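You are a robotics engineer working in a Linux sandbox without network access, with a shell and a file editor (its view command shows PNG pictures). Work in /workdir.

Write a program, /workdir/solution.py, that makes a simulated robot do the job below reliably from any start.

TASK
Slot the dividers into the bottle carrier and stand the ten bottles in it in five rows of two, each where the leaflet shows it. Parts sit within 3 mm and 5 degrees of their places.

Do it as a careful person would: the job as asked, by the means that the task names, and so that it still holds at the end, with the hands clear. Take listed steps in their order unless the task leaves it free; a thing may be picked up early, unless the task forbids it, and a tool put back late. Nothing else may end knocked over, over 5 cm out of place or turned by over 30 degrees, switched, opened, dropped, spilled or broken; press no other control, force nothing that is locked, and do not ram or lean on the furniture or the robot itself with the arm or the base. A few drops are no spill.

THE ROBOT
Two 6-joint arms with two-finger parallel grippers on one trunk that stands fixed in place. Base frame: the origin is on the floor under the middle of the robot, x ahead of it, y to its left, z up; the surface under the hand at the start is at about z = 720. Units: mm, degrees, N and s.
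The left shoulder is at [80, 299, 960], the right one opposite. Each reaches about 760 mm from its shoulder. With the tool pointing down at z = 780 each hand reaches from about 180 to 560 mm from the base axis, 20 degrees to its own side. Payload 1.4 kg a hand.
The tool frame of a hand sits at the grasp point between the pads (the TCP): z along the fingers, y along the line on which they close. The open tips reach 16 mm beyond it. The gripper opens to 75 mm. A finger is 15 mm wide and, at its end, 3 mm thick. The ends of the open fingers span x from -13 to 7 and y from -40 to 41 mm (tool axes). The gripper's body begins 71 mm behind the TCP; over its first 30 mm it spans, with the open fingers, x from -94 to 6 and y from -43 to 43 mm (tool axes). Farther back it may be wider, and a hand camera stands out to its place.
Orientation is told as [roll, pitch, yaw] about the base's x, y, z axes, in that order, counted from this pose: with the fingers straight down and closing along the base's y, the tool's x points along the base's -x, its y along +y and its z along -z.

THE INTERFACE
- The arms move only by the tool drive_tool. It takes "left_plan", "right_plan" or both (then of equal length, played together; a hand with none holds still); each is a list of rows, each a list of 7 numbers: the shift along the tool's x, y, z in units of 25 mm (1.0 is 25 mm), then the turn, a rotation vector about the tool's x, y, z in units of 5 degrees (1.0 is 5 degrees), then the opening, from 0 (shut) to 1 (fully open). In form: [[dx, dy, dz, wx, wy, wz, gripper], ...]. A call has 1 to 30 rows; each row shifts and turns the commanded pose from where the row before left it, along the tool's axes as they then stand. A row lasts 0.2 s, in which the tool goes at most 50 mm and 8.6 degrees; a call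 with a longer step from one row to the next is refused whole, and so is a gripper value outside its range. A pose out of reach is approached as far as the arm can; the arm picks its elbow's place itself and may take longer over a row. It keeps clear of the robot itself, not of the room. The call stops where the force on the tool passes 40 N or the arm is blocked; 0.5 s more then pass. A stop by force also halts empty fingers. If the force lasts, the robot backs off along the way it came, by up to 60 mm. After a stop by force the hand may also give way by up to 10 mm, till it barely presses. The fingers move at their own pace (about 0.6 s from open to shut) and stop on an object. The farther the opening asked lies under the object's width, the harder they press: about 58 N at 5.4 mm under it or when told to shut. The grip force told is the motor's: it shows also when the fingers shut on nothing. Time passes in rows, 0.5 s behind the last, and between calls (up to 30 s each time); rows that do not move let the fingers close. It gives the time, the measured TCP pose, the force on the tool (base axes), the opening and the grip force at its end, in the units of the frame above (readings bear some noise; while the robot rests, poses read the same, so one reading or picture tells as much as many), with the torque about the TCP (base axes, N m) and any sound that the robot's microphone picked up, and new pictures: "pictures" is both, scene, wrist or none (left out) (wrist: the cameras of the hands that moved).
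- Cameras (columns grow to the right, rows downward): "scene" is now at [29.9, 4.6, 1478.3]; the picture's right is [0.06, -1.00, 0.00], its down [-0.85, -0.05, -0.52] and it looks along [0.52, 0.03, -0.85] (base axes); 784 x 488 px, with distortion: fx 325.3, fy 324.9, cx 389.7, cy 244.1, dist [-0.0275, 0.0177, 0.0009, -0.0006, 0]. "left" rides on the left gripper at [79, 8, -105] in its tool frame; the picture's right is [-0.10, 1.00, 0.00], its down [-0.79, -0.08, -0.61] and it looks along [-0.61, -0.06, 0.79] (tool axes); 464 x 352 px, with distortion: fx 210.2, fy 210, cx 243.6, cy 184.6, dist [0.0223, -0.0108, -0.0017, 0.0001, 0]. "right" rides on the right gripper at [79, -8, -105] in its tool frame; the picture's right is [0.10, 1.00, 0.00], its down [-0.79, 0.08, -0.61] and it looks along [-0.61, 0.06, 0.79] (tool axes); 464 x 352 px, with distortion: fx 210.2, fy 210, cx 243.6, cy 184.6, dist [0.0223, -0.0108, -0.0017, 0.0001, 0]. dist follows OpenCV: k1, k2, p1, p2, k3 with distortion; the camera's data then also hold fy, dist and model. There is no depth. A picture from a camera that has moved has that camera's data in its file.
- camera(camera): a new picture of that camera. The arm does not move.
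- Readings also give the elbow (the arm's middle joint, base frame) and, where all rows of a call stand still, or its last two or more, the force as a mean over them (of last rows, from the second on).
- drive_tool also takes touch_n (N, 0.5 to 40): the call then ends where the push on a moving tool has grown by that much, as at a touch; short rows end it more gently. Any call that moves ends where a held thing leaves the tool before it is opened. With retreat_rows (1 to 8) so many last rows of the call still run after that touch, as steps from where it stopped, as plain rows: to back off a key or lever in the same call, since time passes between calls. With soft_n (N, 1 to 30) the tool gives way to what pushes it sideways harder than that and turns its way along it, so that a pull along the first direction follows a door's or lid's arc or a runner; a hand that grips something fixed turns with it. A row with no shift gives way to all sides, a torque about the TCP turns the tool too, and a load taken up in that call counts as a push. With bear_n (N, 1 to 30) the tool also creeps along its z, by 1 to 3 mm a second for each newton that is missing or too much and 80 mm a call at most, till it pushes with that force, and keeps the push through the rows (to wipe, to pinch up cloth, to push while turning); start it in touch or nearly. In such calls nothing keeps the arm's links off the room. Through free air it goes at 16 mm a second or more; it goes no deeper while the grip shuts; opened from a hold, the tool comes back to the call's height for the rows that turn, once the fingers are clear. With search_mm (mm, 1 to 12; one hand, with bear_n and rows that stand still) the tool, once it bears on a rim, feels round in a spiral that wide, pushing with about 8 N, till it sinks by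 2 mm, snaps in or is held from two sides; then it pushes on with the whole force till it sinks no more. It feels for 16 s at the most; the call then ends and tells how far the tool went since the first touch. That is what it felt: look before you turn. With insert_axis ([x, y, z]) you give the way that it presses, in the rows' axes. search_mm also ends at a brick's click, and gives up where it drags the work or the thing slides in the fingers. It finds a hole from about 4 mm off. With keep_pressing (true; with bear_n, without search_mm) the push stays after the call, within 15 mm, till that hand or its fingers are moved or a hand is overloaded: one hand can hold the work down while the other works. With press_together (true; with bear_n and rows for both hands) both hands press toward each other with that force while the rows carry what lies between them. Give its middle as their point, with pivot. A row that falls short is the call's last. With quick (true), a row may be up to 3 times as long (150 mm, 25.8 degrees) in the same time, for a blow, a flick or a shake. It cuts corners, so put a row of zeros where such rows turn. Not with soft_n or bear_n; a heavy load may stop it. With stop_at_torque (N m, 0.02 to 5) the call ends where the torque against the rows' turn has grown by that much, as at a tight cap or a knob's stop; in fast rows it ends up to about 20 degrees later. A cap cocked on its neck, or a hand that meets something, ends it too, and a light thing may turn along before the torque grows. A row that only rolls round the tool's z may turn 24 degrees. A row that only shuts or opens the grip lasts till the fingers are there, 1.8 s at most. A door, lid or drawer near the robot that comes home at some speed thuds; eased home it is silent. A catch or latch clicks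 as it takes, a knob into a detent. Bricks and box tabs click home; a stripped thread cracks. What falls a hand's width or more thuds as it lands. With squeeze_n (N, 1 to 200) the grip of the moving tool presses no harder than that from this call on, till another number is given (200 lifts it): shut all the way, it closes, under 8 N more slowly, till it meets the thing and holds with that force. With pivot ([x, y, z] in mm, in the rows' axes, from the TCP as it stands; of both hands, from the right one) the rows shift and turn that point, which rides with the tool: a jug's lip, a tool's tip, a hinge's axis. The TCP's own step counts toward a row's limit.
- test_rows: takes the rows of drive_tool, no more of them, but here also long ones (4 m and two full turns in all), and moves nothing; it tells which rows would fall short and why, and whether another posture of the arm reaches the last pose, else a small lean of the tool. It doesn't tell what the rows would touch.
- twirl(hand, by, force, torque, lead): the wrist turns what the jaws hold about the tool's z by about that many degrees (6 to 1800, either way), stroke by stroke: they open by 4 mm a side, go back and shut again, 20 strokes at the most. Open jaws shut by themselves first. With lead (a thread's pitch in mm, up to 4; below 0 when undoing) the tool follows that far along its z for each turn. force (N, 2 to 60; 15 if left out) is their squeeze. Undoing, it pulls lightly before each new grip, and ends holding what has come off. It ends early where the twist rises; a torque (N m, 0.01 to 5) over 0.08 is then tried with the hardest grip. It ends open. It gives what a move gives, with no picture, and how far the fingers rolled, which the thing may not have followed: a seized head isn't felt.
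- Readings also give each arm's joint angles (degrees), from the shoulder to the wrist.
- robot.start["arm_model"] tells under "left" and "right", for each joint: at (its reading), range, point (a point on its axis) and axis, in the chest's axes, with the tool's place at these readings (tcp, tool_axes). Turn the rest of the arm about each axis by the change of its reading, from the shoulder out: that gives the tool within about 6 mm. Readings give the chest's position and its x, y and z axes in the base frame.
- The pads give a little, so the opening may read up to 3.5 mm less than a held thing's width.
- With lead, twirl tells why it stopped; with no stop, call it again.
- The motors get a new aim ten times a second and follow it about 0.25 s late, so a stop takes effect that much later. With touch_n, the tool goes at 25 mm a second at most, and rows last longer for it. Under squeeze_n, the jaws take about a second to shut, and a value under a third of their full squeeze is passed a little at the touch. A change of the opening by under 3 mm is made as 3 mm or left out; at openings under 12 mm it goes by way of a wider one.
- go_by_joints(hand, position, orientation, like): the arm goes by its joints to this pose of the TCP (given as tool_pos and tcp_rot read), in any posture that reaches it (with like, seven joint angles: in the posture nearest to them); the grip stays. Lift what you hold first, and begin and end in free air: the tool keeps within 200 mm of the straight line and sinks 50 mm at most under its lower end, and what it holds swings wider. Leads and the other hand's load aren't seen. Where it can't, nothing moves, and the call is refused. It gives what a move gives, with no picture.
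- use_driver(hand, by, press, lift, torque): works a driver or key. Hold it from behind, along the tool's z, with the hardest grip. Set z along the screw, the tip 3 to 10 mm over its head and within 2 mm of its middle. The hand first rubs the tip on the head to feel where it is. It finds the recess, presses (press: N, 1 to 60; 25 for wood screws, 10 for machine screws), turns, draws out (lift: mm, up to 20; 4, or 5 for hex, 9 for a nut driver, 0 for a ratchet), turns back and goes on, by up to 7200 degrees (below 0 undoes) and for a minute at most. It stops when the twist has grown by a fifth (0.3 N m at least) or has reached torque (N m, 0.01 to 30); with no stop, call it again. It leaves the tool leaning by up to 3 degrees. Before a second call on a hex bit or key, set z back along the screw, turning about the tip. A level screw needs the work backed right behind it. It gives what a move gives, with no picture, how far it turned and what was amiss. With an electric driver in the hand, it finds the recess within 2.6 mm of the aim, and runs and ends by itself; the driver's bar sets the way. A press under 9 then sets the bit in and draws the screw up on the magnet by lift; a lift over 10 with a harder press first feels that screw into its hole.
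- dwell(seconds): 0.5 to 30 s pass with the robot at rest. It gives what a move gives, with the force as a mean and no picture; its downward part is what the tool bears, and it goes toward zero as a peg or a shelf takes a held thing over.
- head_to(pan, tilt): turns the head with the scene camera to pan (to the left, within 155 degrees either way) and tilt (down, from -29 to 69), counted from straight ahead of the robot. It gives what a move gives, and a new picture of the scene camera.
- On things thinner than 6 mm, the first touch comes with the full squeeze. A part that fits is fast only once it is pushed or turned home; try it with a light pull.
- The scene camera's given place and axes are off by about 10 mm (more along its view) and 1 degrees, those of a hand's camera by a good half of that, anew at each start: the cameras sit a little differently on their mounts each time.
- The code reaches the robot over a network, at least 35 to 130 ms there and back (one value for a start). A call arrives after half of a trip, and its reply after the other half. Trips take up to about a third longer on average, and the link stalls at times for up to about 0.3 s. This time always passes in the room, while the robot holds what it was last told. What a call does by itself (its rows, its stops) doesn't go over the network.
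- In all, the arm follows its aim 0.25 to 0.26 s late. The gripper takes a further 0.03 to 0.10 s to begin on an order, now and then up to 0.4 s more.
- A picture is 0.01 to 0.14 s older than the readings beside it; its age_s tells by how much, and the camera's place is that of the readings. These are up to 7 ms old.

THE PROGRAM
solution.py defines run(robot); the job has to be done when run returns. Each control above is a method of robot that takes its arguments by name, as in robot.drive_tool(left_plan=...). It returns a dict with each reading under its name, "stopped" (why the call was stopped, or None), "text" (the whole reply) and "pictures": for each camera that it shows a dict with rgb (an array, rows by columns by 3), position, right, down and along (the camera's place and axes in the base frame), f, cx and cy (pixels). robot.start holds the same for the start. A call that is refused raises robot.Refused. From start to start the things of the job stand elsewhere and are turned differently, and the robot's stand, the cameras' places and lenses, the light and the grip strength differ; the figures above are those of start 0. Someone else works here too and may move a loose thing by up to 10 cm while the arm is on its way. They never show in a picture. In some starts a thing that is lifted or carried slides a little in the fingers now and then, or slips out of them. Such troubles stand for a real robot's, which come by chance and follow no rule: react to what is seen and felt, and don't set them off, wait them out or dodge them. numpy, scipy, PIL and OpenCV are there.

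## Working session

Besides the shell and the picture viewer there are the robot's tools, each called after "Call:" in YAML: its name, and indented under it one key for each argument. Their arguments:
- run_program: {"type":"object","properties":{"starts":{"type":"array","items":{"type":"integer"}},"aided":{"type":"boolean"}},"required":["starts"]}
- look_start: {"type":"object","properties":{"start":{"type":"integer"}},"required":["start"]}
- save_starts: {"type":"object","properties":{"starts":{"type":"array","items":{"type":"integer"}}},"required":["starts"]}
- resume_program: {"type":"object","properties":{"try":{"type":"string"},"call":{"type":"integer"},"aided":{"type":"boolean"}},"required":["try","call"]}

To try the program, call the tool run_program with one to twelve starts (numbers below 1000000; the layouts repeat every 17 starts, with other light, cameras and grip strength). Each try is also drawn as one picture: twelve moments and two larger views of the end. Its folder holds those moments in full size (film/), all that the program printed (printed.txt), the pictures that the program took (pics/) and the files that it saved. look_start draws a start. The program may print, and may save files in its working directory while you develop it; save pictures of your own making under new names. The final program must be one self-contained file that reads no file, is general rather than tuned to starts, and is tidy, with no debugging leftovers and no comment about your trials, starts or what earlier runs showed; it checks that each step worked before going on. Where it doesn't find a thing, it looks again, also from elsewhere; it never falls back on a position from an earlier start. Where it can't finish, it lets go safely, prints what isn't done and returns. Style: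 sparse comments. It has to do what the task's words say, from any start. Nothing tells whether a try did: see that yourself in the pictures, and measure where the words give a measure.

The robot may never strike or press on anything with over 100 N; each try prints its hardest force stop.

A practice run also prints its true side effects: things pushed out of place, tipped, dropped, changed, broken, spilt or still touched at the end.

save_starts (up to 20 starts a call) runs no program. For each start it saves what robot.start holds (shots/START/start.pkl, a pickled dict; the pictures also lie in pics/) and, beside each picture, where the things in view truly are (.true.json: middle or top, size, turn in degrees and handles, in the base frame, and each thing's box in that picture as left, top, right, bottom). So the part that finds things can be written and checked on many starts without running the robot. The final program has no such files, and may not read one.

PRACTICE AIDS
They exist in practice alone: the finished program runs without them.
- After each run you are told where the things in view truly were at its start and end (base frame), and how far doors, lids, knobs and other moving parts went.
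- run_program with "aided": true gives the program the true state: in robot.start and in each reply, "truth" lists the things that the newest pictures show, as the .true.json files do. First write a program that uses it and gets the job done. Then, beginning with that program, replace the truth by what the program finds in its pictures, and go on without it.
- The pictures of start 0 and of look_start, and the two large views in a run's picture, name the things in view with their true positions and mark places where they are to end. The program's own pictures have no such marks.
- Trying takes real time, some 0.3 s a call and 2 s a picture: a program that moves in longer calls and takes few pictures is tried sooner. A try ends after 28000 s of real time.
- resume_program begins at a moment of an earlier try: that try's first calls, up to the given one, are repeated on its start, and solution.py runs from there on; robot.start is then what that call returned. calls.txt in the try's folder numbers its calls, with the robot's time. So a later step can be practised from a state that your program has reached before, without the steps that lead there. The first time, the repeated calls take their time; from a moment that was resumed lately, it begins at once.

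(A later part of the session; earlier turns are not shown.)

```bash
cd /workdir && ls && ls runs | tail -30 && wc -l src/*.py && cat build.sh && cat src/a_geo.py src/b_models.py
```

```text
build.sh
dev
pics
runs
shots
show.py
solution.py
src
start0
v
002_start16
003_start1
004_start13
004_start14
004_start6
005_start2
005_start5
006_start14
007_start14
007_start3
007_start8
008_start14
008_start3
009_start14
009_start3
  105 src/a_geo.py
  174 src/b_models.py
  349 src/c_vision.py
  158 src/d_arm.py
  169 src/e_move.py
  120 src/f_watch.py
  328 src/g_job.py
   48 src/z_dbg.py
 1451 total
#!/bin/bash
cd /workdir
if [ "$1" = final ]; then cat src/[a-y]_*.py | grep -v '#dbg$' > solution.py; else cat src/*.py > solution.py; fi
python -c "import ast;ast.parse(open('/workdir/solution.py').read())" && wc -l solution.py
n=$(ls runs | tail -1 | cut -c1-3); cp solution.py dev/prog/$(printf %03d $((10#$n+1))).py
"""Slots the dividers into the bottle carrier and stands the ten bottles in it as the leaflet shows.

One Kalman filter holds the cameras' mounts, the arms' joint errors and the pose of every thing.
It is fed by matching the things' model edges in the pictures. Units: mm, degrees, N.
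"""
from collections import namedtuple
from functools import cache, cached_property
from itertools import product

import cv2
import numpy as np
from scipy.spatial import ConvexHull
from scipy.spatial.transform import Rotation

TABLE = 720.0
DEG = np.pi / 180
UP = np.array([0.0, 0.0, 1.0])
norm = np.linalg.norm


# ---------------------------------------------------------------- geometry

def turn(vector):
    vector = np.asarray(vector, float)
    return Rotation.from_rotvec(vector.reshape(-1, 3) * DEG).as_matrix().reshape(vector.shape + (3,))


def turn_of(R):
    return Rotation.from_matrix(R.reshape(-1, 3, 3)).as_rotvec().reshape(R.shape[:-1]) / DEG


def pose(R=np.eye(3), p=(0, 0, 0)):
    p = np.asarray(p, float)
    T = np.zeros(np.broadcast_shapes(R.shape[:-2], p.shape[:-1]) + (4, 4))
    T[..., :3, :3], T[..., :3, 3], T[..., 3, 3] = R, p, 1
    return T


def shift(x=0.0, y=0.0, z=0.0):
    return pose(p=(x, y, z))


def spin(yaw):
    return pose(turn(np.multiply.outer(yaw, UP)))


def tool(p, yaw=0.0, tilt=0.0):
    """Tool pose whose fingers lean from straight down toward the heading yaw."""
    return pose(turn([0, 0, yaw]) @ turn([0, 180 - tilt, 0]), p)


def inv(T):
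    return np.linalg.inv(T)


def apply(T, points):
    return np.asarray(points, float) @ np.swapaxes(T[..., :3, :3], -1, -2) + (
        T[:3, 3] if T.ndim == 2 else T[..., None, :3, 3])


def unit(v):
    return v / np.maximum(norm(v, axis=-1, keepdims=True), 1e-9)


def twists(axes, points):
    """Columns of (speed at the origin, spin) for one degree about each axis through its point."""
    return np.hstack([np.cross(points, axes), axes]).T * DEG


def box(x, y, z):
    return np.array(list(product(x, y, z)), float)


def prism(radius, z0, z1, x=0.0):
    a = np.arange(12) * 30 * DEG
    return np.array([(x + 1.02 * radius * np.cos(t), 1.02 * radius * np.sin(t), z) for z in (z0, z1) for t in a])


def solids_of(hulls):
    """Convex solids as rows of 14 planes; a plane is negative on its inner side."""
    return np.array([np.resize(np.unique(ConvexHull(h).equations.round(5), axis=0), (14, 4)) for h in hulls])


def skin_of(hulls, step):
    """Points spread along the edges of convex solids."""
    points = []
    for h in hulls:
        pairs = {tuple(sorted(p)) for s in ConvexHull(h).simplices for p in (s[:2], s[1:], s[::2])}
        points += [np.linspace(h[i], h[j], int(norm(h[i] - h[j]) / step) + 2) for i, j in sorted(pairs)]
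    points = np.vstack(hulls + points)
    return points[np.unique((points / (0.7 * step)).round(), axis=0, return_index=True)[1]]


def heights(solids, points):
    flat = solids.reshape(-1, 4).astype(np.float32)
    return (flat[:, :3] @ points.T.astype(np.float32) + flat[:, 3:]).reshape(len(solids), 14, len(points))


def hidden(solids, eye, points, grow):
    """Which points lie behind one of the solids, grown by that much, as seen from the eye."""
    a, b = heights(solids, points) - grow, heights(solids, eye[None]) - grow
    t = a / np.where(a == b, 1e-9, a - b)
    enter = np.where(a > 0, np.where(b > 0, 2, t), 0).max(1)
    leave = np.where((a <= 0) & (b > 0), t, 1).min(1)
    return (enter < leave).any(0)


# ---------------------------------------------------------------- shapes

class Shape:
    """Edges are rows of: start, end, direction of the brighter side."""
    round = False
    spins = (0, 180)

    def __init__(self, hulls, edges=(), colour=None, paint=(), grips=()):
        self.solids, self.skin = solids_of(hulls), skin_of(hulls, 22)
        self.height = self.skin[:, 2].max()
        self.lines = np.array([list(e) + [(0, 0, 0)] * (5 - len(e)) for e in edges], float)
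        self.colour, self.paint, self.grips = colour, np.array(paint, float), np.array(grips)

    def edges(self, eye):
        """An edge that comes with its two faces' normals counts only where it is an outline."""
        facing = ((eye - self.lines[:, :1]) * self.lines[:, 3:]).sum(2)
        return self.lines[facing.prod(1) <= 0, :3]

    def hides(self, eye, points):
        return hidden(self.solids, eye, points, -0.3)

    def width(self, grip):
        return 5.0

    def painted(self, eye):
        return self.paint[~self.hides(eye, self.paint)]


class Bottle(Shape):
    round = True
    spins = range(0, 360, 10)

    def __init__(self, profile, neck, colour):
        self.profile = np.array([(0, 0)] + profile + [(0, profile[-1][1] + 0.01)], float)
        r, z = self.profile.T
        self.radius = r.max()
        self.shoulder = z[r > self.radius - 3].max()
        hulls = [prism(self.radius, 0, min(self.shoulder + 3, z[-1]))]
        if z[-1] > self.shoulder + 3:
            hulls.append(prism(r[z > self.shoulder + 2].max(), self.shoulder, z[-1]))
        super().__init__(hulls, colour=colour, grips=[tool((-3, 0, neck), 0, tilt) for tilt in range(-56, 71, 7)])

    def radius_at(self, z):
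        return np.interp(z, self.profile[:, 1], self.profile[:, 0])

    def width(self, grip):
        return 2 * float(self.radius_at(grip[2, 3]))

    def edges(self, eye):
        def ring(rz, a):
            return np.stack([rz[:, 0] * np.cos(a), rz[:, 0] * np.sin(a), rz[:, 1]], 1)

        p, far, toward = self.profile, norm(eye[:2]) + 1e-6, np.arctan2(eye[1], eye[0])
        dr, dz = np.diff(p, axis=0).T
        limit = (p[:-1, 0] + dr / np.maximum(dz, 1e-6) * (eye[2] - p[:-1, 1])) / far
        side = np.flatnonzero(abs(limit) < 1)
        half = np.arccos(limit[side])
        lines = [(ring(p[side], toward + s * half), ring(p[side + 1], toward + s * half)) for s in (-1, 1)]
        a = np.arange(48) * 7.5 * DEG
        seen = np.cos(a) > limit[:, None]
        rim = (seen[:-1] != seen[1:]) & (dr[:-1] * dz[1:] > dz[:-1] * dr[1:])[:, None]
        if p[-2, 0] > 10:
            rim[-1] |= seen[-1]
        i, k = np.nonzero(rim)
        lines.append([ring(p[i + 1], toward + a[k] + s * 3.75 * DEG) for s in (-1, 1)])
        return np.vstack([np.stack([u, v, 0 * u], 1) for u, v in lines])

    def hides(self, eye, points):
        ray = points[:, None] + unit(eye - points)[:, None] * np.arange(3, 150, 4.0)[:, None]
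        return (norm(ray[..., :2], axis=2) < self.radius_at(ray[..., 2]) - 0.3).any(1)

    def painted(self, eye):
        a, z = np.meshgrid(np.arctan2(eye[1], eye[0]) + np.linspace(-0.8, 0.8, 4), np.linspace(15, self.shoulder - 6, 8))
        r = self.radius_at(z)
        return np.stack([r * np.cos(a), r * np.sin(a), z], 2).reshape(-1, 3)


def tint(red, blue, brightness):
    """Mean and spread of the logarithms of red over green, blue over green and brightness."""
    return (red, blue, brightness), (0.055 + 0.1 * abs(red), 0.055 + 0.15 * abs(blue), 0.33)


FLOOR, WALL = 10.0, 67.7
GROOVES = (91.5, 30.5, -30.5, -91.5)
ANY = (0, 0, 0)


def carrier_shape():
    """x points away from the labelled wall, y along the carrier."""
    edges = [((-70, -21, 13.4), (-70, 21, 13.4), UP), ((-70, -21, 60.7), (-70, 21, 60.7), -UP)]
    hulls = [box((-70, 70), (-160, 160), (0, FLOOR)), box((-3.8, 3.8), (-160, 160), (0, 37))]
    stops = (153,) + GROOVES + (-153,)
    for s in (-1, 1):
        x, y = np.array([s, 0, 0]), np.array([0, s, 0])
        hulls += [box((59.8 * s, 70 * s), (-160, 160), (0, WALL)), box((-70, 70), (150 * s, 160 * s), (0, 59.7)),
                  box((-70, 70), (151.3 * s, 158.7 * s), (84.7, 100.7))]
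        edges += [((70 * s, -147, WALL), (70 * s, 147, WALL), -x), ((3.8 * s, -147, 37), (3.8 * s, 147, 37), -x),
                  ((70 * s, -157, 0), (70 * s, 157, 0)), ((-67, 160 * s, 0), (67, 160 * s, 0)),
                  ((-70, 23.5 * s, 15), (-70, 23.5 * s, 59), -y)]
        edges += [((59.8 * s, a - 8, WALL), (59.8 * s, b + 8, WALL), x) for a, b in zip(stops, stops[1:])]
        for t in (-1, 1):
            face, bar = (155 + 5 * t) * s, (155 + 3.7 * t) * s
            hulls.append(box((43 * t, 70 * t), (150 * s, 160 * s), (0, 85)))
            edges += [((-65, bar, 100.7), (65, bar, 100.7), ANY, t * y, UP),
                      ((-40, bar, 84.7), (40, bar, 84.7), ANY, t * y, -UP), ((-40, face, 59.7), (40, face, 59.7)),
                      ((-43, face, 63), (-43, face, 80)), ((43, face, 63), (43, face, 80)),
                      ((70 * t, 160 * s, 3), (70 * t, 160 * s, 81), ANY, (t, 0, 0), y),
                      ((70 * t, 150 * s, 70), (70 * t, 150 * s, 83), ANY, (t, 0, 0), -y)]
            edges += [((59.8 * s, g + 2.9 * t, 14), (59.8 * s, g + 2.9 * t, 60), (0, t, 0)) for g in GROOVES]
    return Shape(hulls, edges, tint(0.28, -0.4, 0), box((-65, 65), (-122, -61, 0, 61, 122), (WALL,)))


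def divider_shape():
    """x points along the divider, whose origin is the middle of its foot."""
    edges = []
    for s in (-1, 1):
        y = 2.7 * s
        edges += [((-57, y, 72), (57, y, 72), (0, -s, 0)), ((62.5 * s, -1, 71.5), (62.5 * s, 1, 71.5), ANY, (s, 0, 0), UP)]
        for t in (-1, 1):
            edges += [((63 * t, y, 8), (63 * t, y, 66), ANY, (t, 0, 0), (0, s, 0)), ((10 * t, y, 0), (56 * t, y, 0)),
                      ((5.3 * t, y, 6), (5.3 * t, y, 28), ANY, (-t, 0, 0), (0, s, 0))]
    paint = np.vstack([box((-48, -24, 0, 24, 48), (-2.6, 2.6), (42, 60)), box((-48, -24, 0, 24, 48), (0,), (72,))])
    grips = [tool((x, 0, 61), 0, tilt) for x in (0, -20, -40) for tilt in range(0, 71, 5)]
    return Shape([box((-63.2, 63.2), (-2.6, 2.6), (0, 72))], edges, tint(0.22, -0.38, -0.1), paint, grips)


CARRIER, DIVIDER = carrier_shape(), divider_shape()

# A bottle: its profile as (radius, height), the height to grip it at, and its colour.
WAISTED = [(23, 0), (25.1, 3.5), (24.9, 27.5), (21.5, 57.7), (22.3, 72), (24.7, 93.8), (23.9, 103.7), (16.4, 122),
           (19.4, 125), (19.3, 148.4)]
FLASK = [(22, 0), (23.3, 2.9), (23.4, 151.5)]
BOTTLES = {
    "black": Bottle([(22.5, 0), (25.4, 2.5), (25.7, 41.2), (24, 48), (24.1, 66.2), (25.2, 72.3), (25.7, 92.6), (24.8, 102),
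                     (18.7, 113.5), (18.8, 136.9), (11.9, 137), (11.7, 155)], 131, tint(0.01, -0.07, -1.1)),
    "pink": Bottle([(22, 0), (25.9, 3), (26.2, 92.8), (25.1, 95.3), (24.2, 119.1), (19, 119.2), (17.1, 127.4), (11, 133.2),
                    (3.9, 135.6)], 112, tint(0.28, -0.06, 0)),
    "green": Bottle(WAISTED, 141, tint(-0.42, -0.93, -0.55)),
    "blue": Bottle([(22.5, 0), (24.8, 2.9), (24.9, 97.9), (24.1, 116.7), (13, 116.8), (12.8, 129.5), (10.3, 134.9),
                    (2.9, 138.7)], 110, tint(-0.22, 0.24, -0.25)),
    "coral": Bottle(FLASK, 142, tint(0.78, 0.01, 0)),
    "lilac": Bottle(WAISTED, 141, tint(0.12, 0.14, -0.35)),
    "purple": Bottle(FLASK, 142, tint(0.5, 0.58, -0.55)),
    "white": Bottle([(21.4, 0), (24.1, 3.3), (24.4, 120.4), (24, 150)], 141, tint(0, -0.04, -0.05)),
    "yellow": Bottle([(21, 0), (24.6, 2.6), (25, 99.8), (21.4, 104), (21.7, 121.7)], 117, tint(0.08, -0.83, -0.25)),
    "grey": Bottle([(23, 0), (24.7, 3.9), (25.1, 102), (25.4, 103.2), (25.1, 125.8)], 120, tint(-0.07, 0.03, -0.55)),
}

# The leaflet's steps: the bottles of each pair of cells, at the back and at the labelled wall.
LEAFLET = (("black", "pink"), ("green", "blue"), ("coral", "lilac"), ("purple", "white"), ("yellow", "grey"))
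CELLS = {name: shift(x, 122 - 61 * i, FLOOR) for i, pair in enumerate(LEAFLET) for name, x in zip(pair, (32, -32))}
SLOTS = [shift(0, y, FLOOR) for y in GROOVES]

# Outlines of the left hand's shut fingers as its camera sees them: finger, start, end.
FINGER_EDGES = np.array([
    (-1, 6.02, -2.21, 12.78, 6.11, -6.91, -13.61), (-1, 6.54, -6.59, -13.27, 6.35, -23.74, -53.66),
    (-1, 6.13, -23.97, -53.61, 4.58, -25.31, -61.58), (-1, 0.62, -24.46, -61.11, -45.72, -24.76, -60.82),
    (-1, -58.16, -2.81, -42.8, -10.19, 0.33, 10.54), (-1, -9.28, -0.31, 13.47, -0.47, -0.15, 16.38),
    (1, 5.95, 6.96, -14.25, 6.03, 2.19, 11.8), (1, 5.93, 22.22, -49.63, 6.39, 7.03, -14.37),
    (1, 3.49, 23.92, -70.18, 3.44, 23.98, -55.5), (1, -40.31, 24.92, -67.6, -1.45, 24.8, -67.75),
    (1, -8.55, -1.02, 10.35, -51.39, 1.7, -36.75), (1, 6.04, -11.97, -63.13, 6.11, -32.77, -63.2),
    (1, 0.65, -0.61, 15.28, -8.08, -0.74, 10.96)])
FINGER_TIP = np.vstack([box((0,), (0, 2.5), (16.3,)), box((6, -10), (0, 2.6), (13,)), box((6, -33), (0, 7), (-14,))])
FINGER_ROOT = np.vstack([box((6, -33), (0, 7), (-14,)), box((6, -70), (0, 24.5), (-53, -68))])
HAND_BODY = [box((-94, 6), (-50, 50), (-62, -88)), prism(32, -88, -200, -44)]
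HAND_CAMERA = [box((-15, 80), (-12, 12), (-114, -136)), box((77, 112), (-25, 25), (-106, -142))]
LINK = solids_of([prism(45, -30, 290)])


def hand_hulls(width):
    fingers = [(part + (0, width / 2, 0)) * (1, s, 1) for s in (-1, 1) for part in (FINGER_TIP, FINGER_ROOT)]
    return fingers + HAND_BODY + HAND_CAMERA
```

```bash
cd /workdir && cat src/c_vision.py
```

```text
# ---------------------------------------------------------------- seeing

SEEN = 0.42


class View:
    """One picture and the frame of the camera that took it."""

    def __init__(self, picture, camera):
        self.picture, self.camera, self.rgb = picture, camera, np.asarray(picture["rgb"])
        self.size = np.array(self.rgb.shape[1::-1])

    @cached_property
    def light(self):
        return cv2.GaussianBlur((self.rgb.astype(np.float32) / 255) ** 2.2 + 0.01, (0, 0), 0.6)

    @cached_property
    def gradients(self):
        """Slopes of brightness and of two hues, taken in linear light so that blur does not shift an edge."""
        around = cv2.GaussianBlur(self.light, (0, 0), 6)
        balance = around.mean(2, keepdims=True) / around
        mix = np.float32([[0.33, 0.9, 0.45], [0.34, -0.9, 0.45], [0.33, 0, -0.9]])
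        return [cv2.Scharr(self.light, -1, *order) * balance @ mix for order in ((1, 0), (0, 1))]

    @cached_property
    def gain(self):
        return 0.8 / cv2.GaussianBlur(self.light.mean(2), (0, 0), 1.5)

    @cached_property
    def colours(self):
        image = np.log(cv2.GaussianBlur(self.rgb.astype(np.float32), (0, 0), 0.8) + 12)
        r, g, b = np.moveaxis(image, 2, 0)
        return np.dstack([r - g, b - g, image.max(2) - np.log(140)])

    @cached_property
    def edge_maps(self):
        """For each of twelve directions, how near a pixel lies to an edge across that direction."""
        gx, gy = (cv2.GaussianBlur(g, (0, 0), 0.7) for g in self.gradients)
        maps = []
        for a in np.arange(12) * 15 * DEG:
            c, s = float(np.cos(a)), float(np.sin(a))
            across, along = norm(gx * c + gy * s, axis=2), norm(gy * c - gx * s, axis=2)
            sides = [cv2.warpAffine(across, np.float32([[1, 0, k * c], [0, 1, k * s]]), across.shape[::-1]) for k in (-1, 1)]
            ridge = edge_strength(across, along, self.gain) * (across >= np.maximum(*sides))
            maps.append(cv2.GaussianBlur(cv2.dilate(ridge, np.ones((3, 3))), (0, 0), 0.9))
        return np.array(maps)

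    def project(self, points):
        p, local = self.picture, apply(inv(self.camera.pose), points)
        depth = np.maximum(local[..., 2], 1)
        x, y = local[..., 0] / depth, local[..., 1] / depth
        r = np.minimum(x * x + y * y, 3)
        k1, k2, p1, p2, k3 = p.get("dist", (0,) * 5)
        s = 1 + r * (k1 + r * (k2 + r * k3))
        u, v = np.clip(x, -2, 2), np.clip(y, -2, 2)
        return np.stack([p["f"] * (x * s + 2 * p1 * u * v + p2 * (r + 2 * u * u)) + p["cx"],
                         p.get("fy", p["f"]) * (y * s + 2 * p2 * u * v + p1 * (r + 2 * v * v)) + p["cy"]], -1)

    def inside(self, uv):
        return ((uv > 3) & (uv < self.size - 4)).all(-1)

    def pixels(self, uv):
        uv = np.clip(uv + 0.5, 0, self.size - 1).astype(int)
        return uv[..., 1], uv[..., 0]

    def likeness(self, uv, colour):
        off = (self.colours[self.pixels(uv)] - colour[0]) / colour[1]
        return 1 / (1 + ((off ** 2).sum(-1) / 9) ** 2)

    def spread(self, lines, eye, step):
        """Points about step pixels apart on the edges, with their tangents and brighter sides."""
        a, b, bright = np.moveaxis(lines, 1, 0)
        ends = np.r_[0, np.cumsum(norm(unit(a - eye) - unit(b - eye), axis=1) * self.picture["f"] / step + 1e-9)]
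        at = np.interp(np.arange(0.5, ends[-1]), ends, np.arange(len(ends)))
        i = at.astype(int)
        return a[i] + (b - a)[i] * (at - i)[:, None], unit(b - a)[i], bright[i]

    def trace(self, points, tangents, bright):
        """Pixels, normals and polarities of edge points, and their motion along the normal for a twist."""
        uv = self.project(points)
        slope = (self.project(points[:, None] + 0.01 * np.eye(3)) - uv[:, None]) * 100
        t = unit((slope * tangents[:, :, None]).sum(1))
        normals = np.stack([t[:, 1], -t[:, 0]], 1)
        d = (slope * normals[:, None]).sum(2)
        return uv, normals, np.sign((d * bright).sum(1)), np.hstack([d, np.cross(points, d)])

    def candidates(self, uv, normals, polarity, reach):
        """Offsets and strengths of the clearest edges along each normal."""
        s = np.arange(-reach - 0.5, reach + 0.51, 0.5)
        n, t = normals[:, None], normals[:, None, ::-1] * (-1, 1)
        grids = [(uv[:, None] + s[:, None] * n + o * t).astype(np.float32) for o in (-1.5, 0, 1.5)]
        gx, gy = (sum(cv2.remap(g, m, None, cv2.INTER_CUBIC) for m in grids) / 3 for g in self.gradients)
        signed = gx * n[..., :1] + gy * n[..., 1:]
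        across, along = norm(signed, axis=2), norm(gx * t[..., :1] + gy * t[..., 1:], axis=2)
        a, b, c = across[:, :-2], across[:, 1:-1], across[:, 2:]
        peak = (b > a) & (b >= c) & (signed[:, 1:-1, 0] * polarity[:, None] >= 0)
        strength = peak * edge_strength(across, along, cv2.remap(self.gain, grids[1], None, cv2.INTER_LINEAR))[:, 1:-1]
        offset = peak * (s[1:-1] + 0.25 * (a - c) / np.minimum(a - 2 * b + c, -1e-6))
        best = np.argsort(-strength, 1)[:, :3 + min(reach // 6, 4)]
        return np.take_along_axis(offset, best, 1), np.take_along_axis(strength, best, 1)


def edge_strength(across, along, gain):
    e = (gain * np.maximum(across - 1.5 * along, 0)) ** 2
    return e / (e + 4)


def assign(expected, offsets, strengths, sigma):
    """Soft choice among edge candidates: offset, weight and log likelihood of each point."""
    w = strengths * np.exp(-0.5 * np.minimum(((offsets - expected[..., None]) / sigma) ** 2, 60))
    total = w.sum(-1)
    return (w * offsets).sum(-1) / (total + 1e-12), total / (total + 0.15), np.log1p(total / 0.15)


def best_match(A, offsets, strengths, weight, wide):
    """The likeliest motion A z of the edge points, for z drawn from a unit normal."""
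    A, offsets, strengths, weight = (np.float32(v) for v in (A, offsets, strengths, weight))
    z = np.float32(np.random.default_rng(0).normal(size=(300 if wide > 8 else 60 if wide else 1, A.shape[1])))
    z[0] = 0
    sigmas = (4, 3, 3) * (wide > 8) + (2, 2, 1.5) * (wide > 0) + (1.3, 1, 0.8, 0.7, 0.7)
    for i, sigma in enumerate(sigmas):
        m, w, gain = assign(z @ A.T, offsets, strengths, sigma)
        keep = np.argsort(0.5 * (z * z).sum(1) - gain @ weight)[:max(6, int(len(z) * (0.6 if i else 1)))]
        w = w[keep] * weight / sigma ** 2
        z = np.linalg.solve((A.T * w[:, None]) @ A + np.eye(len(A.T), dtype="f"), ((w * m[keep]) @ A)[..., None])[..., 0]
    return A @ z[0]


class Frame:
    """An uncertain pose relative to a parent; its errors are mm and degrees in its own axes."""

    def __init__(self, belief, local, parent=None):
        self.belief, self.local, self.parent = belief, local, parent
        self.slot = belief.add(self, 6)

    @property
    def pose(self):
        return self.parent.pose @ self.local if self.parent else self.local

    @property
    def at(self):
        return self.pose[:3, 3]

    def correct(self, error):
        self.local = self.local @ pose(turn(error[3:]), error[:3])

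    def motion(self):
        M = self.parent.motion() if self.parent else np.zeros((6, len(self.belief.cov)))
        R = self.pose[:3, :3]
        M[:, self.slot] = np.hstack([np.vstack([R, 0 * R]), twists(R.T, self.at)])
        return M

    def loosen(self, spread, axes=None, anew=False):
        """Adds doubt, given along the frame's own axes or those of another pose."""
        R = np.eye(3) if axes is None else self.pose[:3, :3].T @ axes[:3, :3]
        self.belief.loosen(self.slot, np.kron(np.eye(2), R) * spread, anew)

    def put(self, T, parent, spread, axes=np.eye(4)):
        self.parent, self.local = parent, inv(parent.pose) @ T if parent else T
        self.loosen(spread, axes, anew=True)


class Thing(Frame):
    def __init__(self, belief, name, shape):
        super().__init__(belief, np.eye(4))
        self.name, self.shape, self.known = name, shape, False

    def motion(self):
        M = super().motion()
        if self.shape.round:
            M[:, self.slot.stop - 1] = 0
        return M

    @property
    def middle(self):
        return apply(self.pose, UP * self.shape.height / 2)

    def solids(self):
        return self.shape.solids @ inv(self.pose)


class Belief:
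    """The Kalman filter over all frames."""

    def __init__(self):
        self.frames, self.cov, self.things, self.arms = [], np.zeros((0, 0)), [], []

    def add(self, frame, size):
        self.frames.append(frame)
        self.cov = np.pad(self.cov, (0, size))
        return slice(len(self.cov) - size, len(self.cov))

    def loosen(self, slot, root, anew=False):
        if anew:
            self.cov[slot] = self.cov[:, slot] = 0
        self.cov[slot, slot] += root @ root.T

    def save(self):
        return [f.local for f in self.frames], self.cov.copy()

    def restore(self, saved, error=None):
        self.cov = saved[1].copy()
        for frame, local in zip(self.frames, saved[0]):
            frame.local = local
            if error is not None:
                frame.correct(error[frame.slot])

    def screens(self, thing, view, riders=True):
        """Solids that may hide the thing in that view; riders are the things that stand in it."""
        others = [t for t in self.things if t.known and t is not thing and (riders or t.parent is not thing)]
        return np.vstack([t.solids() for t in others] +
                         [a.solids()[:6 if a.camera is view.camera else None] for a in self.arms])

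    def outline(self, shape, T, view, screens, step=4):
        eye = apply(inv(T), view.camera.at)
        local, tangents, bright = view.spread(shape.edges(eye), eye, step)
        points = apply(T, local)
        ok = view.inside(view.project(points))
        ok[ok] = ~shape.hides(eye, local[ok]) & ~hidden(screens, view.camera.at, points[ok], 2)
        return points[ok], tangents[ok] @ T[:3, :3].T, bright[ok] @ T[:3, :3].T

    def match(self, pairs, trace, fresh=False, trust=1.0):
        """Iterated update from the edges that trace(frame, view) expects. Gives their number and the share found."""
        saved, error = self.save(), np.zeros(len(self.cov))
        for attempt in range(4):
            parts = [(frame, view, *trace(frame, view)) for frame, view in pairs]
            parts = [p for p in parts if len(p[2]) >= 6]
            if not parts:
                self.restore(saved)
                return 0, 0.0
            J = np.vstack([d @ (frame.motion() - view.camera.motion()) for frame, view, _, _, _, d in parts])
            weight = np.concatenate([np.full(len(p[2]), min(0.5, 40 / len(p[2]))) for p in parts])
            used = np.flatnonzero(abs(J).max(0) > 1e-9)
            values, vectors = np.linalg.eigh(self.cov[np.ix_(used, used)])
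            U, s, _ = np.linalg.svd(J[:, used] @ vectors * np.sqrt(abs(values)), full_matrices=False)
            A = (U * s)[:, :14]
            doubt = 0 if attempt else float(np.percentile(norm(A, axis=1), 80))
            doubt *= doubt > 1
            found = [view.candidates(uv, n, sign, int(min(4 + 2.5 * doubt, 50))) for _, view, uv, n, sign, _ in parts]
            offsets, strengths = (np.vstack(c) for c in zip(*found))
            moved = best_match(A, offsets, strengths, weight, doubt)
            m, w, _ = assign(moved, offsets, strengths, 0.7)
            if fresh and not attempt:
                pairs[0][0].loosen((60, 60, 0, 0, 0, 20), np.eye(4))
                saved = self.save()
            JW = J.T * (trust * w * weight / 0.5 ** 2)
            cov = np.linalg.solve(np.eye(len(error)) + self.cov @ (JW @ J), self.cov)
            error = cov @ (JW @ (m + J @ error))
            self.restore(saved, error)
            if abs(moved).max() < 1.5:
                break
        self.cov = (cov + cov.T) / 2
        return len(w), float(np.average(w, weights=weight))

    def tracer(self, pairs, step=4):
        screens = {pair: self.screens(*pair) for pair in pairs}
        return lambda thing, view: view.trace(*self.outline(thing.shape, thing.pose, view, screens[thing, view], step))

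    def locate(self, view):
        """Roughly places a hand's camera by all things at once. Tells whether the view can be trusted."""
        pairs = [(t, view) for t in self.things if t.known and t.parent not in self.arms]
        trace, saved, arm = self.tracer(pairs, 6), self.save(), view.camera.parent
        for doubt, need in ((0, 0.55), (1.2, 0.62)):
            arm.doubt(doubt)
            count, share = self.match(pairs, trace, trust=0.1)
            log('    locate', arm.name, doubt, count, share) if share < 0.62 or doubt else 0 #dbg
            if count >= 40 and share >= need:
                arm.calibrated = True
                return True
            self.restore(saved)
        return arm.calibrated

    def colour_share(self, thing, views):
        likeness = []
        for view in views:
            points = apply(thing.pose, thing.shape.painted(apply(inv(thing.pose), view.camera.at)))
            uv = view.project(points)
            ok = view.inside(uv) & ~hidden(self.screens(thing, view), view.camera.at, points, 2)
            likeness += list(view.likeness(uv[ok], thing.shape.colour))
        return np.mean(likeness) if len(likeness) > 3 else 0.7

    def fit(self, thing, views, fresh=False):
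        """Updates the thing if the pictures show it about where it is believed to be.

        Gives the quality of the match, or None if too little of the thing is in sight."""
        saved, pairs = self.save(), [(thing, view) for view in views]
        count, share = self.match(pairs, self.tracer(pairs), fresh)
        quality = share * min(1.0, 0.3 + self.colour_share(thing, views)) if count >= 15 else None
        if (quality or 0) < SEEN:
            self.restore(saved)
        return quality

    def scan(self, thing, views, stances, centre, reach):
        """The best poses of the thing, in one of the stances, within reach (in x and y) of the centre."""
        shape, screens, found = thing.shape, [self.screens(thing, v, riders=False) for v in views], []
        grid = box(np.arange(-38, 40, 4), np.arange(-38, 40, 4), (0,))
        tiles = box(*(c + 80 * (np.arange(n) - (n - 1) / 2) for c, n in zip(centre, np.ceil(np.divide(reach, 40)))), (0,))
        for tile, stance in product(tiles, stances):
            T, paint = pose(p=tile) @ stance, []
            for view, screen in zip(views, screens):
                if view.inside(view.project(T[:3, 3] + box((-60, 60), (-60, 60), (0, 80)))).any():
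                    points = apply(T, shape.painted(apply(inv(T), view.camera.at)))
                    points = points[view.inside(view.project(points)) & ~hidden(screen, view.camera.at, points, 0)]
                    paint.append(view.likeness(view.project(grid[:, None] + points), shape.colour))
            paint = np.hstack(paint + [np.zeros((len(grid), 1))]).mean(1)
            moves, paint = grid[paint > 0.5], paint[paint > 0.5]
            if not len(moves):
                continue
            edges = [np.zeros((len(moves), 6))]
            for view, screen in zip(views, screens):
                points, tangents, bright = self.outline(shape, T, view, screen, 10 if shape is CARRIER else 5)
                normals = view.trace(points, tangents, bright)[1]
                sector = (np.arctan2(normals[:, 1], normals[:, 0]) / DEG / 15).round().astype(int) % 12
                edges.append(view.edge_maps[(sector, *view.pixels(view.project(moves[:, None] + points)))])
            score = np.hstack(edges).mean(1) * np.minimum(1, 0.2 + paint)
            while score.max() > 0.3:
                found.append((score.max(), pose(p=moves[score.argmax()]) @ T))
                score[norm(moves - moves[score.argmax()], axis=1) < 25] = 0
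        best = []
        for _, T in sorted(found, key=lambda f: -f[0]):
            if len(best) < 8 and all(norm(T[:3, 3] - other[:3, 3]) > 14 for other in best):
                best.append(T)
        return best

    def choose(self, thing, views, poses, spread, need=0.5, parent=None):
        """Fits the thing from each of the poses and keeps the best match, if that is good enough."""
        saved, before, best = self.save(), thing.parent, (need, None)
        for T in poses:
            thing.put(T, parent, spread)
            quality = self.fit(thing, views, fresh=parent is None) or 0
            if quality > best[0] and not self.overlaps(thing):
                best = quality, self.save()
            self.restore(saved)
        if best[1] is None:
            thing.parent = before
            return 0
        self.restore(best[1])
        thing.known = True
        return best[0]

    def overlaps(self, thing):
        points = apply(thing.pose, thing.shape.skin)
        for other in self.things:
            if other.known and other is not thing:
                if norm(other.middle - thing.middle) < 20 or heights(other.solids(), points).max(1).min() < -9:
                    return True
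        return False
```

```bash
cd /workdir && cat src/d_arm.py src/e_move.py
```

```text
# ---------------------------------------------------------------- arms

class Chain:
    """Kinematics of one arm; all methods take batches."""

    def __init__(self, model, chest):
        self.used = np.flatnonzero(norm(model["axis"], axis=1) > 0.5)
        self.zero, self.range = (np.array(model[k], float)[self.used] for k in ("at", "range"))
        self.points = apply(chest, model["point"])[self.used]
        self.axes = unit(np.array(model["axis"])[self.used]) @ chest[:3, :3].T
        self.tool = chest @ pose(turn(turn_of(np.array(model["tool_axes"]).T)), model["tcp"])
        self.cross = np.cross(np.eye(3), self.axes[:, None])

    def forward(self, q):
        """Tool pose, and the axis and a point of each joint."""
        a = ((q - self.zero) * DEG)[..., None, None]
        R = np.eye(3) + np.sin(a) * self.cross + (1 - np.cos(a)) * (self.cross @ self.cross)
        T = pose(R, self.points - (R @ self.points[..., None])[..., 0])
        for j in range(1, 6):
            T[..., j, :, :] = T[..., j - 1, :, :] @ T[..., j, :, :]
        axes, points = ((T[..., :3, :3] @ v[..., None])[..., 0] for v in (self.axes, self.points))
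        return T[..., 5, :, :] @ self.tool, axes, points + T[..., :3, 3]

    def jacobian(self, q, point=None):
        """Tool pose, and the mm and degrees by which a degree of each joint moves a point on the tool."""
        T, axes, points = self.forward(q)
        lever = (T[..., None, :3, 3] if point is None else point) - points
        return T, np.swapaxes(np.concatenate([np.cross(axes, lever) * DEG, axes], -1), -1, -2)

    def inverse(self, goal, q=(0, 20, 80, 40, 90, 0)):
        """Joint angles, and whether they meet the goal."""
        q = np.zeros(goal.shape[:-2] + (6,)) + q
        scale = np.array([1, 1, 1, 4, 4, 4])
        for _ in range(25):
            T, J = self.jacobian(q)
            e = scale * np.concatenate([goal[..., :3, 3] - T[..., :3, 3],
                                        turn_of(goal[..., :3, :3] @ np.swapaxes(T[..., :3, :3], -1, -2))], -1)
            if abs(e).max() < 0.01:
                break
            Jt = np.swapaxes(J, -1, -2) * scale
            step = np.linalg.solve(Jt @ np.swapaxes(Jt, -1, -2) + 0.02 * np.eye(6), Jt @ e[..., None])[..., 0]
            step /= np.maximum(1, abs(step).max(-1, keepdims=True) / 20)
            q = np.clip(q + step, np.maximum(self.range[:, 0], (-999, -999, 15, -999, 0, -999)), self.range[:, 1])
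        return q, norm(e, axis=-1) < 0.5


OPEN = 75.0
FRICTION = np.array([[0.45, 1.7, 1.2, 1.1, 0.85, 1.0], [0.45, 1.3, 1.0, 0.85, 0.85, 1.0]])
PLAY = np.array([0.25, 0.1, 0.12, 0.15, 0.2, 0.2])


class Arm:
    """An arm as a frame. Its true joint angles are the readings plus an offset, a sag and some play."""

    def __init__(self, belief, name, start):
        self.belief, self.name, self.side = belief, name, 1 if name == "left" else -1
        self.chain = Chain(start["arm_model"][name], shift(*start["chest position"]))
        self.slot, self.local = belief.add(self, 18), np.zeros((3, 6))
        self.local[1, 3] = 0.6
        belief.loosen(self.slot, np.diag(np.r_[1.2, 1.8, 1.8, 1.8, 1.5, 1.5, 0, 0.1, 0.1, 0.3, 0.3, 0.3, PLAY]))
        self.q = self.chain.zero
        self.read(start)
        self.camera = Frame(belief, inv(self.chain.forward(self.q)[0]) @ camera_pose(start["pictures"][name]), self)
        self.camera.loosen((6, 6, 7, 0.55, 0.55, 0.55))
        self.command, self.opening, self.held = self.q, OPEN, None
        self.friction, self.calibrated = FRICTION.copy(), False

    def read(self, reply):
        R = Rotation.from_euler("xyz", reply[self.name + "_tcp_rot"], degrees=True).as_matrix() @ np.diag([-1, 1, -1])
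        joints = np.array(reply[self.name + "_joint angles"])[self.chain.used]
        before, self.q = self.q, self.chain.inverse(pose(R, reply[self.name + "_tool_pos"]), joints)[0]
        self.width = reply[self.name + "_gripper_width"]
        self.cache = None
        moved = abs(self.q - before).max()
        if moved > 0.05:
            self.local = self.local * [[1], [1], [0]]
            self.belief.loosen(slice(self.slot.stop - 6, self.slot.stop), np.diag(PLAY), anew=True)
            self.doubt(0.012 * np.sqrt(moved))

    def doubt(self, degrees):
        self.belief.loosen(slice(self.slot.start, self.slot.start + 6), degrees * np.eye(6))

    def levers(self, q):
        """Lever of the hand's weight about each joint, in units of 100 mm."""
        T, axes, points = self.chain.forward(q)
        return -np.cross(axes, apply(T, [(-35, 0, -100)]) - points)[..., 2] / 100

    def slack(self, q):
        """True joint angles less the readings."""
        return self.local[0] + self.local[1] * self.levers(q) + self.local[2]

    def lead(self, way):
        """How far the command has to run ahead of each joint to move it that way, or to keep it still."""
        down, up = self.friction
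        return (up - down + way * (up + down)) / 2

    def solve(self, goal):
        """True joint angles for tool poses, and by how many degrees they keep within reach."""
        q, met = self.chain.inverse(goal)
        read = q - self.slack(q)
        low, high = (self.chain.range + (5, -5)).T
        low[2] = 32
        return q, np.where(met, np.minimum(read - low, high - read).min(-1), -99)

    def state(self):
        if self.cache is None or self.cache[0] is not self.local:
            q = self.q + self.slack(self.q)
            self.cache = self.local, (q, *self.chain.forward(q), self.levers(self.q))
        return self.cache[1]

    @property
    def joints(self):
        return self.state()[0]

    @property
    def pose(self):
        return self.state()[1]

    def correct(self, error):
        self.local = self.local + error.reshape(3, 6)

    def motion(self):
        _, _, axes, points, levers = self.state()
        M, J = np.zeros((6, len(self.belief.cov))), twists(axes, points)
        M[:, self.slot] = np.hstack([J, J * levers, J])
        return M

    def solids(self, q=None):
        T, axes, points = self.state()[1:4] if q is None else self.chain.forward(q)
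        parts = [hand_solids(round(self.width)) @ inv(T)]
        for j in (1, 2):
            z = unit(points[j + 1] - points[j])
            parts.append(LINK @ inv(pose(np.array([axes[j], np.cross(z, axes[j]), z]).T, points[j])))
        return np.vstack(parts)

    def trace_fingers(self, view):
        lines = (FINGER_EDGES[:, 1:].reshape(-1, 2, 3) + FINGER_EDGES[:, :1, None] * (0, self.width / 2, 0)) * (1, self.side, 1)
        lines = np.array([[0.9, 0.1], [0.1, 0.9], [0, 0]]) @ lines
        points, tangents, bright = view.spread(lines, self.camera.local[:3, 3], 3)
        uv, normals, _, motion = view.trace(apply(self.pose, points), tangents @ self.pose[:3, :3].T, bright)
        return uv, normals, np.full(len(uv), -self.side), motion


@cache
def hand_solids(width):
    return solids_of(hand_hulls(width))


@cache
def hand_skin(width):
    hulls = hand_hulls(width)
    return np.vstack([skin_of(hulls[:4], 11), skin_of(hulls[4:6], 35), skin_of(hulls[6:], 18)])


def camera_pose(picture):
    return pose(turn(turn_of(np.array([picture[k] for k in ("right", "down", "along")]).T)), picture["position"])


# ---------------------------------------------------------------- moving

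class Trouble(Exception):
    """A step did not go as planned."""


class Mover:
    """Drives the arms along clear paths, allowing for the friction of their joints."""

    def __init__(self, robot):
        self.robot, self.belief = robot, Belief()
        self.arms = self.belief.arms = [Arm(self.belief, name, robot.start) for name in ("left", "right")]
        self.things = self.belief.things

    def other(self, arm):
        return self.arms[arm is self.arms[0]]

    def note(self, reply):
        for arm in self.arms:
            arm.read(reply)

    def drive(self, arm, commands, **options):
        """Sends joint commands as rows of tool steps."""
        steps = [arm.command]
        for q in commands:
            a, b = arm.chain.forward(np.array([steps[-1], q]))[0]
            steps += list(np.linspace(steps[-1], q, int(distance(a, b) / 47) + 2)[1:])
        poses = arm.chain.forward(np.array(steps))[0]
        moves = inv(poses[:-1]) @ poses[1:]
        rows = np.c_[moves[:, :3, 3] / 25, turn_of(moves[:, :3, :3]) / 5, np.full(len(moves), arm.opening / OPEN)]
        arm.command = steps[-1]
        for i in range(0, len(rows), 30):
            reply = self.robot.drive_tool(**{arm.name + "_plan": rows[i:i + 30].tolist()}, **options)
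            self.note(reply)
            if reply["stopped"] or "out of reach" in reply["text"]:
                self.take_over(arm, reply)
                raise Trouble(reply["stopped"] or "out of reach")
        return reply

    def take_over(self, arm, reply):
        """At the start and after a stop the commanded pose is unknown, so it is set to where the arm stands."""
        arm.command = arm.q
        try:
            self.note(self.robot.go_by_joints(
                hand=arm.name, position=reply[arm.name + "_tool_pos"], orientation=reply[arm.name + "_tcp_rot"],
                like=reply[arm.name + "_joint angles"]))
        except self.robot.Refused:
            pass

    def relax(self, arm):
        self.drive(arm, [arm.q + arm.lead(0)])

    def grip(self, arm, opening):
        arm.opening = min(opening, OPEN)
        self.drive(arm, [arm.command])

    def follow(self, arm, legs, learn=True):
        """Runs through legs, each given as true joint angles along it and a pace in mm a row."""
        path = [arm.joints]
        for knots, pace in legs:
            knots = np.vstack([path[-1], knots])
            poses = arm.chain.forward(knots)[0]
            along = np.r_[0, np.cumsum(distance(poses[:-1], poses[1:]) + 1e-6)]
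            t = np.linspace(0, 1, int(along[-1] / pace) + 3)[1:]
            at = along[-1] * (t - 0.6 * np.sin(2 * np.pi * t) / (2 * np.pi))
            path += list(np.array([np.interp(at, along, k) for k in knots.T]).T)
        path = np.array(path) - arm.slack(np.array(path))
        way, turned, commands = np.zeros(6), path[0], []
        for i in range(1, len(path)):
            ahead = path[min(i + 1, len(path) - 1)]
            way = np.where(abs(ahead - turned) > 0.15, np.sign(ahead - turned), way)
            turned = np.clip(turned, ahead - 0.15, ahead + 0.15)
            commands.append(path[i] + arm.lead(way))
        self.drive(arm, commands + [commands[-1], path[-1] + arm.lead(0)])
        short = (path[-1] - arm.q) * way
        log('   follow', arm.name, len(commands), arm.held and arm.held.name, 'need', short + way * arm.lead(way), 'short', short, 'way', way.astype(int), 'err', (arm.chain.forward(arm.q)[0] - arm.chain.forward(path[-1])[0])[:3, 3]) #dbg
        if learn:
            moved = abs(path[-1] - path[max(len(path) - 7, 0)]) > 0.8
            arm.friction += 0.25 * np.clip(short, -0.6, 0.6) * moved * [way < 0, way > 0]
            arm.friction = np.clip(arm.friction, 0.2 * FRICTION, 2 * FRICTION)

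    def glide(self, arm, goal, pace=8, learn=True):
        """Moves the tool straight to a pose."""
        start = arm.pose
        t = np.linspace(0, 1, 7)[1:, None]
        q, reach = arm.solve(pose(start[:3, :3] @ turn(t * turn_of(start[:3, :3].T @ goal[:3, :3])),
                                  start[:3, 3] + t * (goal - start)[:3, 3]))
        if reach.max() < -4:
            raise Trouble("out of reach")
        self.follow(arm, [(q[reach >= -4], pace)], learn)

    def obstacles(self, arm, ignore=()):
        return np.vstack([t.solids() for t in self.things if t.known and t is not arm.held and t not in ignore] +
                         [np.zeros((0, 14, 4))])

    def clearance(self, poses, skin, solids, floor=TABLE + 12):
        """Least distance from the solids and from the table of a skin at each pose."""
        points = apply(poses.reshape(-1, 4, 4), skin)
        gaps = []
        for part in np.array_split(points, len(points) // 10 + 1):
            flat = part.reshape(-1, 3)
            bounds = box(*zip(flat.min(0), flat.max(0)))
            near = solids[heights(solids, bounds).min(2).max(1) < 60]
            gap = heights(near, flat).max(1).min(0, initial=60)
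            gaps.append(np.minimum(gap, flat[:, 2] - floor).reshape(len(part), -1).min(1))
        return np.concatenate(gaps).reshape(poses.shape[:-2])

    def travel(self, arm, goal):
        """Moves the tool to a pose by way of two points chosen to keep it and its load clear."""
        end, reach = arm.solve(goal)
        if reach < -4:
            raise Trouble("out of reach")
        skin = hand_skin(round(max(arm.width, arm.opening)))
        if arm.held:
            skin = np.vstack([skin, apply(arm.held.local, arm.held.shape.skin)])
        solids = np.vstack([self.obstacles(arm), self.other(arm).solids()])
        ends = np.array([arm.pose, goal])
        room = self.clearance(ends, skin, solids)

        def cost(a, b):
            count = int(distance(*arm.chain.forward(np.array([a, b]))[0]) / 20) + 2
            poses = arm.chain.forward(np.linspace(a, b, count))[0]
            wanted = np.minimum((room - 3 + 0.15 * distance(poses[:, None], ends)).min(1), 35)
            return 40 * max(0, (wanted - self.clearance(poses, skin, solids)).max())

        def ways_out(T, q):
            back = unit((arm.chain.points[0] - T[:3, 3]) * (1, 1, 0))
            offsets = box((0, 70, 150), (0, -70, 70), (0, 50, 110, 170, 240)) @ np.array([back, np.cross(UP, back), UP])
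            vias, reach = arm.solve(pose(p=offsets[1:]) @ T)
            vias = np.vstack([q, vias[reach > 0]])
            poses = arm.chain.forward(vias)[0]
            return vias, poses, distance(poses, T) + [cost(q, via) for via in vias] + 40 * (np.arange(len(vias)) > 0)

        (outs, out_poses, out_costs), (ins, in_poses, in_costs) = ways_out(arm.pose, arm.joints), ways_out(goal, end)
        least = out_costs[:, None] + in_costs + distance(out_poses[:, None], in_poses)
        best = np.inf, 0, 0
        for i, j in zip(*np.unravel_index(np.argsort(least, None)[:400], least.shape)):
            if least[i, j] < best[0]:
                best = min(best, (least[i, j] + cost(outs[i], ins[j]), i, j))
        _, i, j = best
        log('  travel', arm.name, 'room', room, 'via', out_poses[i][:3, 3], in_poses[j][:3, 3], goal[:3, 3], 'lack', cost(arm.joints, outs[i]) / 40, cost(outs[i], ins[j]) / 40, cost(ins[j], end) / 40) #dbg
        self.follow(arm, [(outs[i], 22)] * bool(i) + [(np.linspace(outs[i], ins[j], 8), 29)] + [(end, 20)] * bool(j))

    def nudge(self, arm, jacobian, error, urge):
        """A small correction by those joints that can make it most surely. Gives the urge for the next one."""
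        best = np.inf, None
        for chosen in list(product((0, 1), repeat=6))[1:]:
            A = jacobian * chosen
            step = np.linalg.solve(A.T @ A + 0.03 * np.eye(6), A.T @ error)
            cost = ((A @ step - error) ** 2).sum() + ((A * COARSENESS) ** 2).sum() + 0.03 * (step @ step + sum(chosen))
            if cost < best[0]:
                best = cost, step
        step, before = best[1], arm.q
        way = np.sign(step.round(2))
        urge = urge * (urge * way >= 0)
        self.drive(arm, [before + step + arm.lead(k * (way + urge * abs(way))) for k in (1.2, 0.9, 0.9, 0)])
        log('    nudge', step, 'got', arm.q - before, 'urge', urge) #dbg
        return urge + 0.25 * way * ((arm.q - before) * way < 0.4 * abs(step))


COARSENESS = np.array([0.15, 0.3, 0.4, 0.15, 0.12, 0.12])


def distance(a, b):
    """The longer of the shift and the turn between poses, a degree counting as much as in a row's limit."""
    angle = np.arccos(np.clip(((a[..., :3, :3] * b[..., :3, :3]).sum((-1, -2)) - 1) / 2, -1, 1)) / DEG
    return np.maximum(norm(a[..., :3, 3] - b[..., :3, 3], axis=-1), 5.8 * angle)
```

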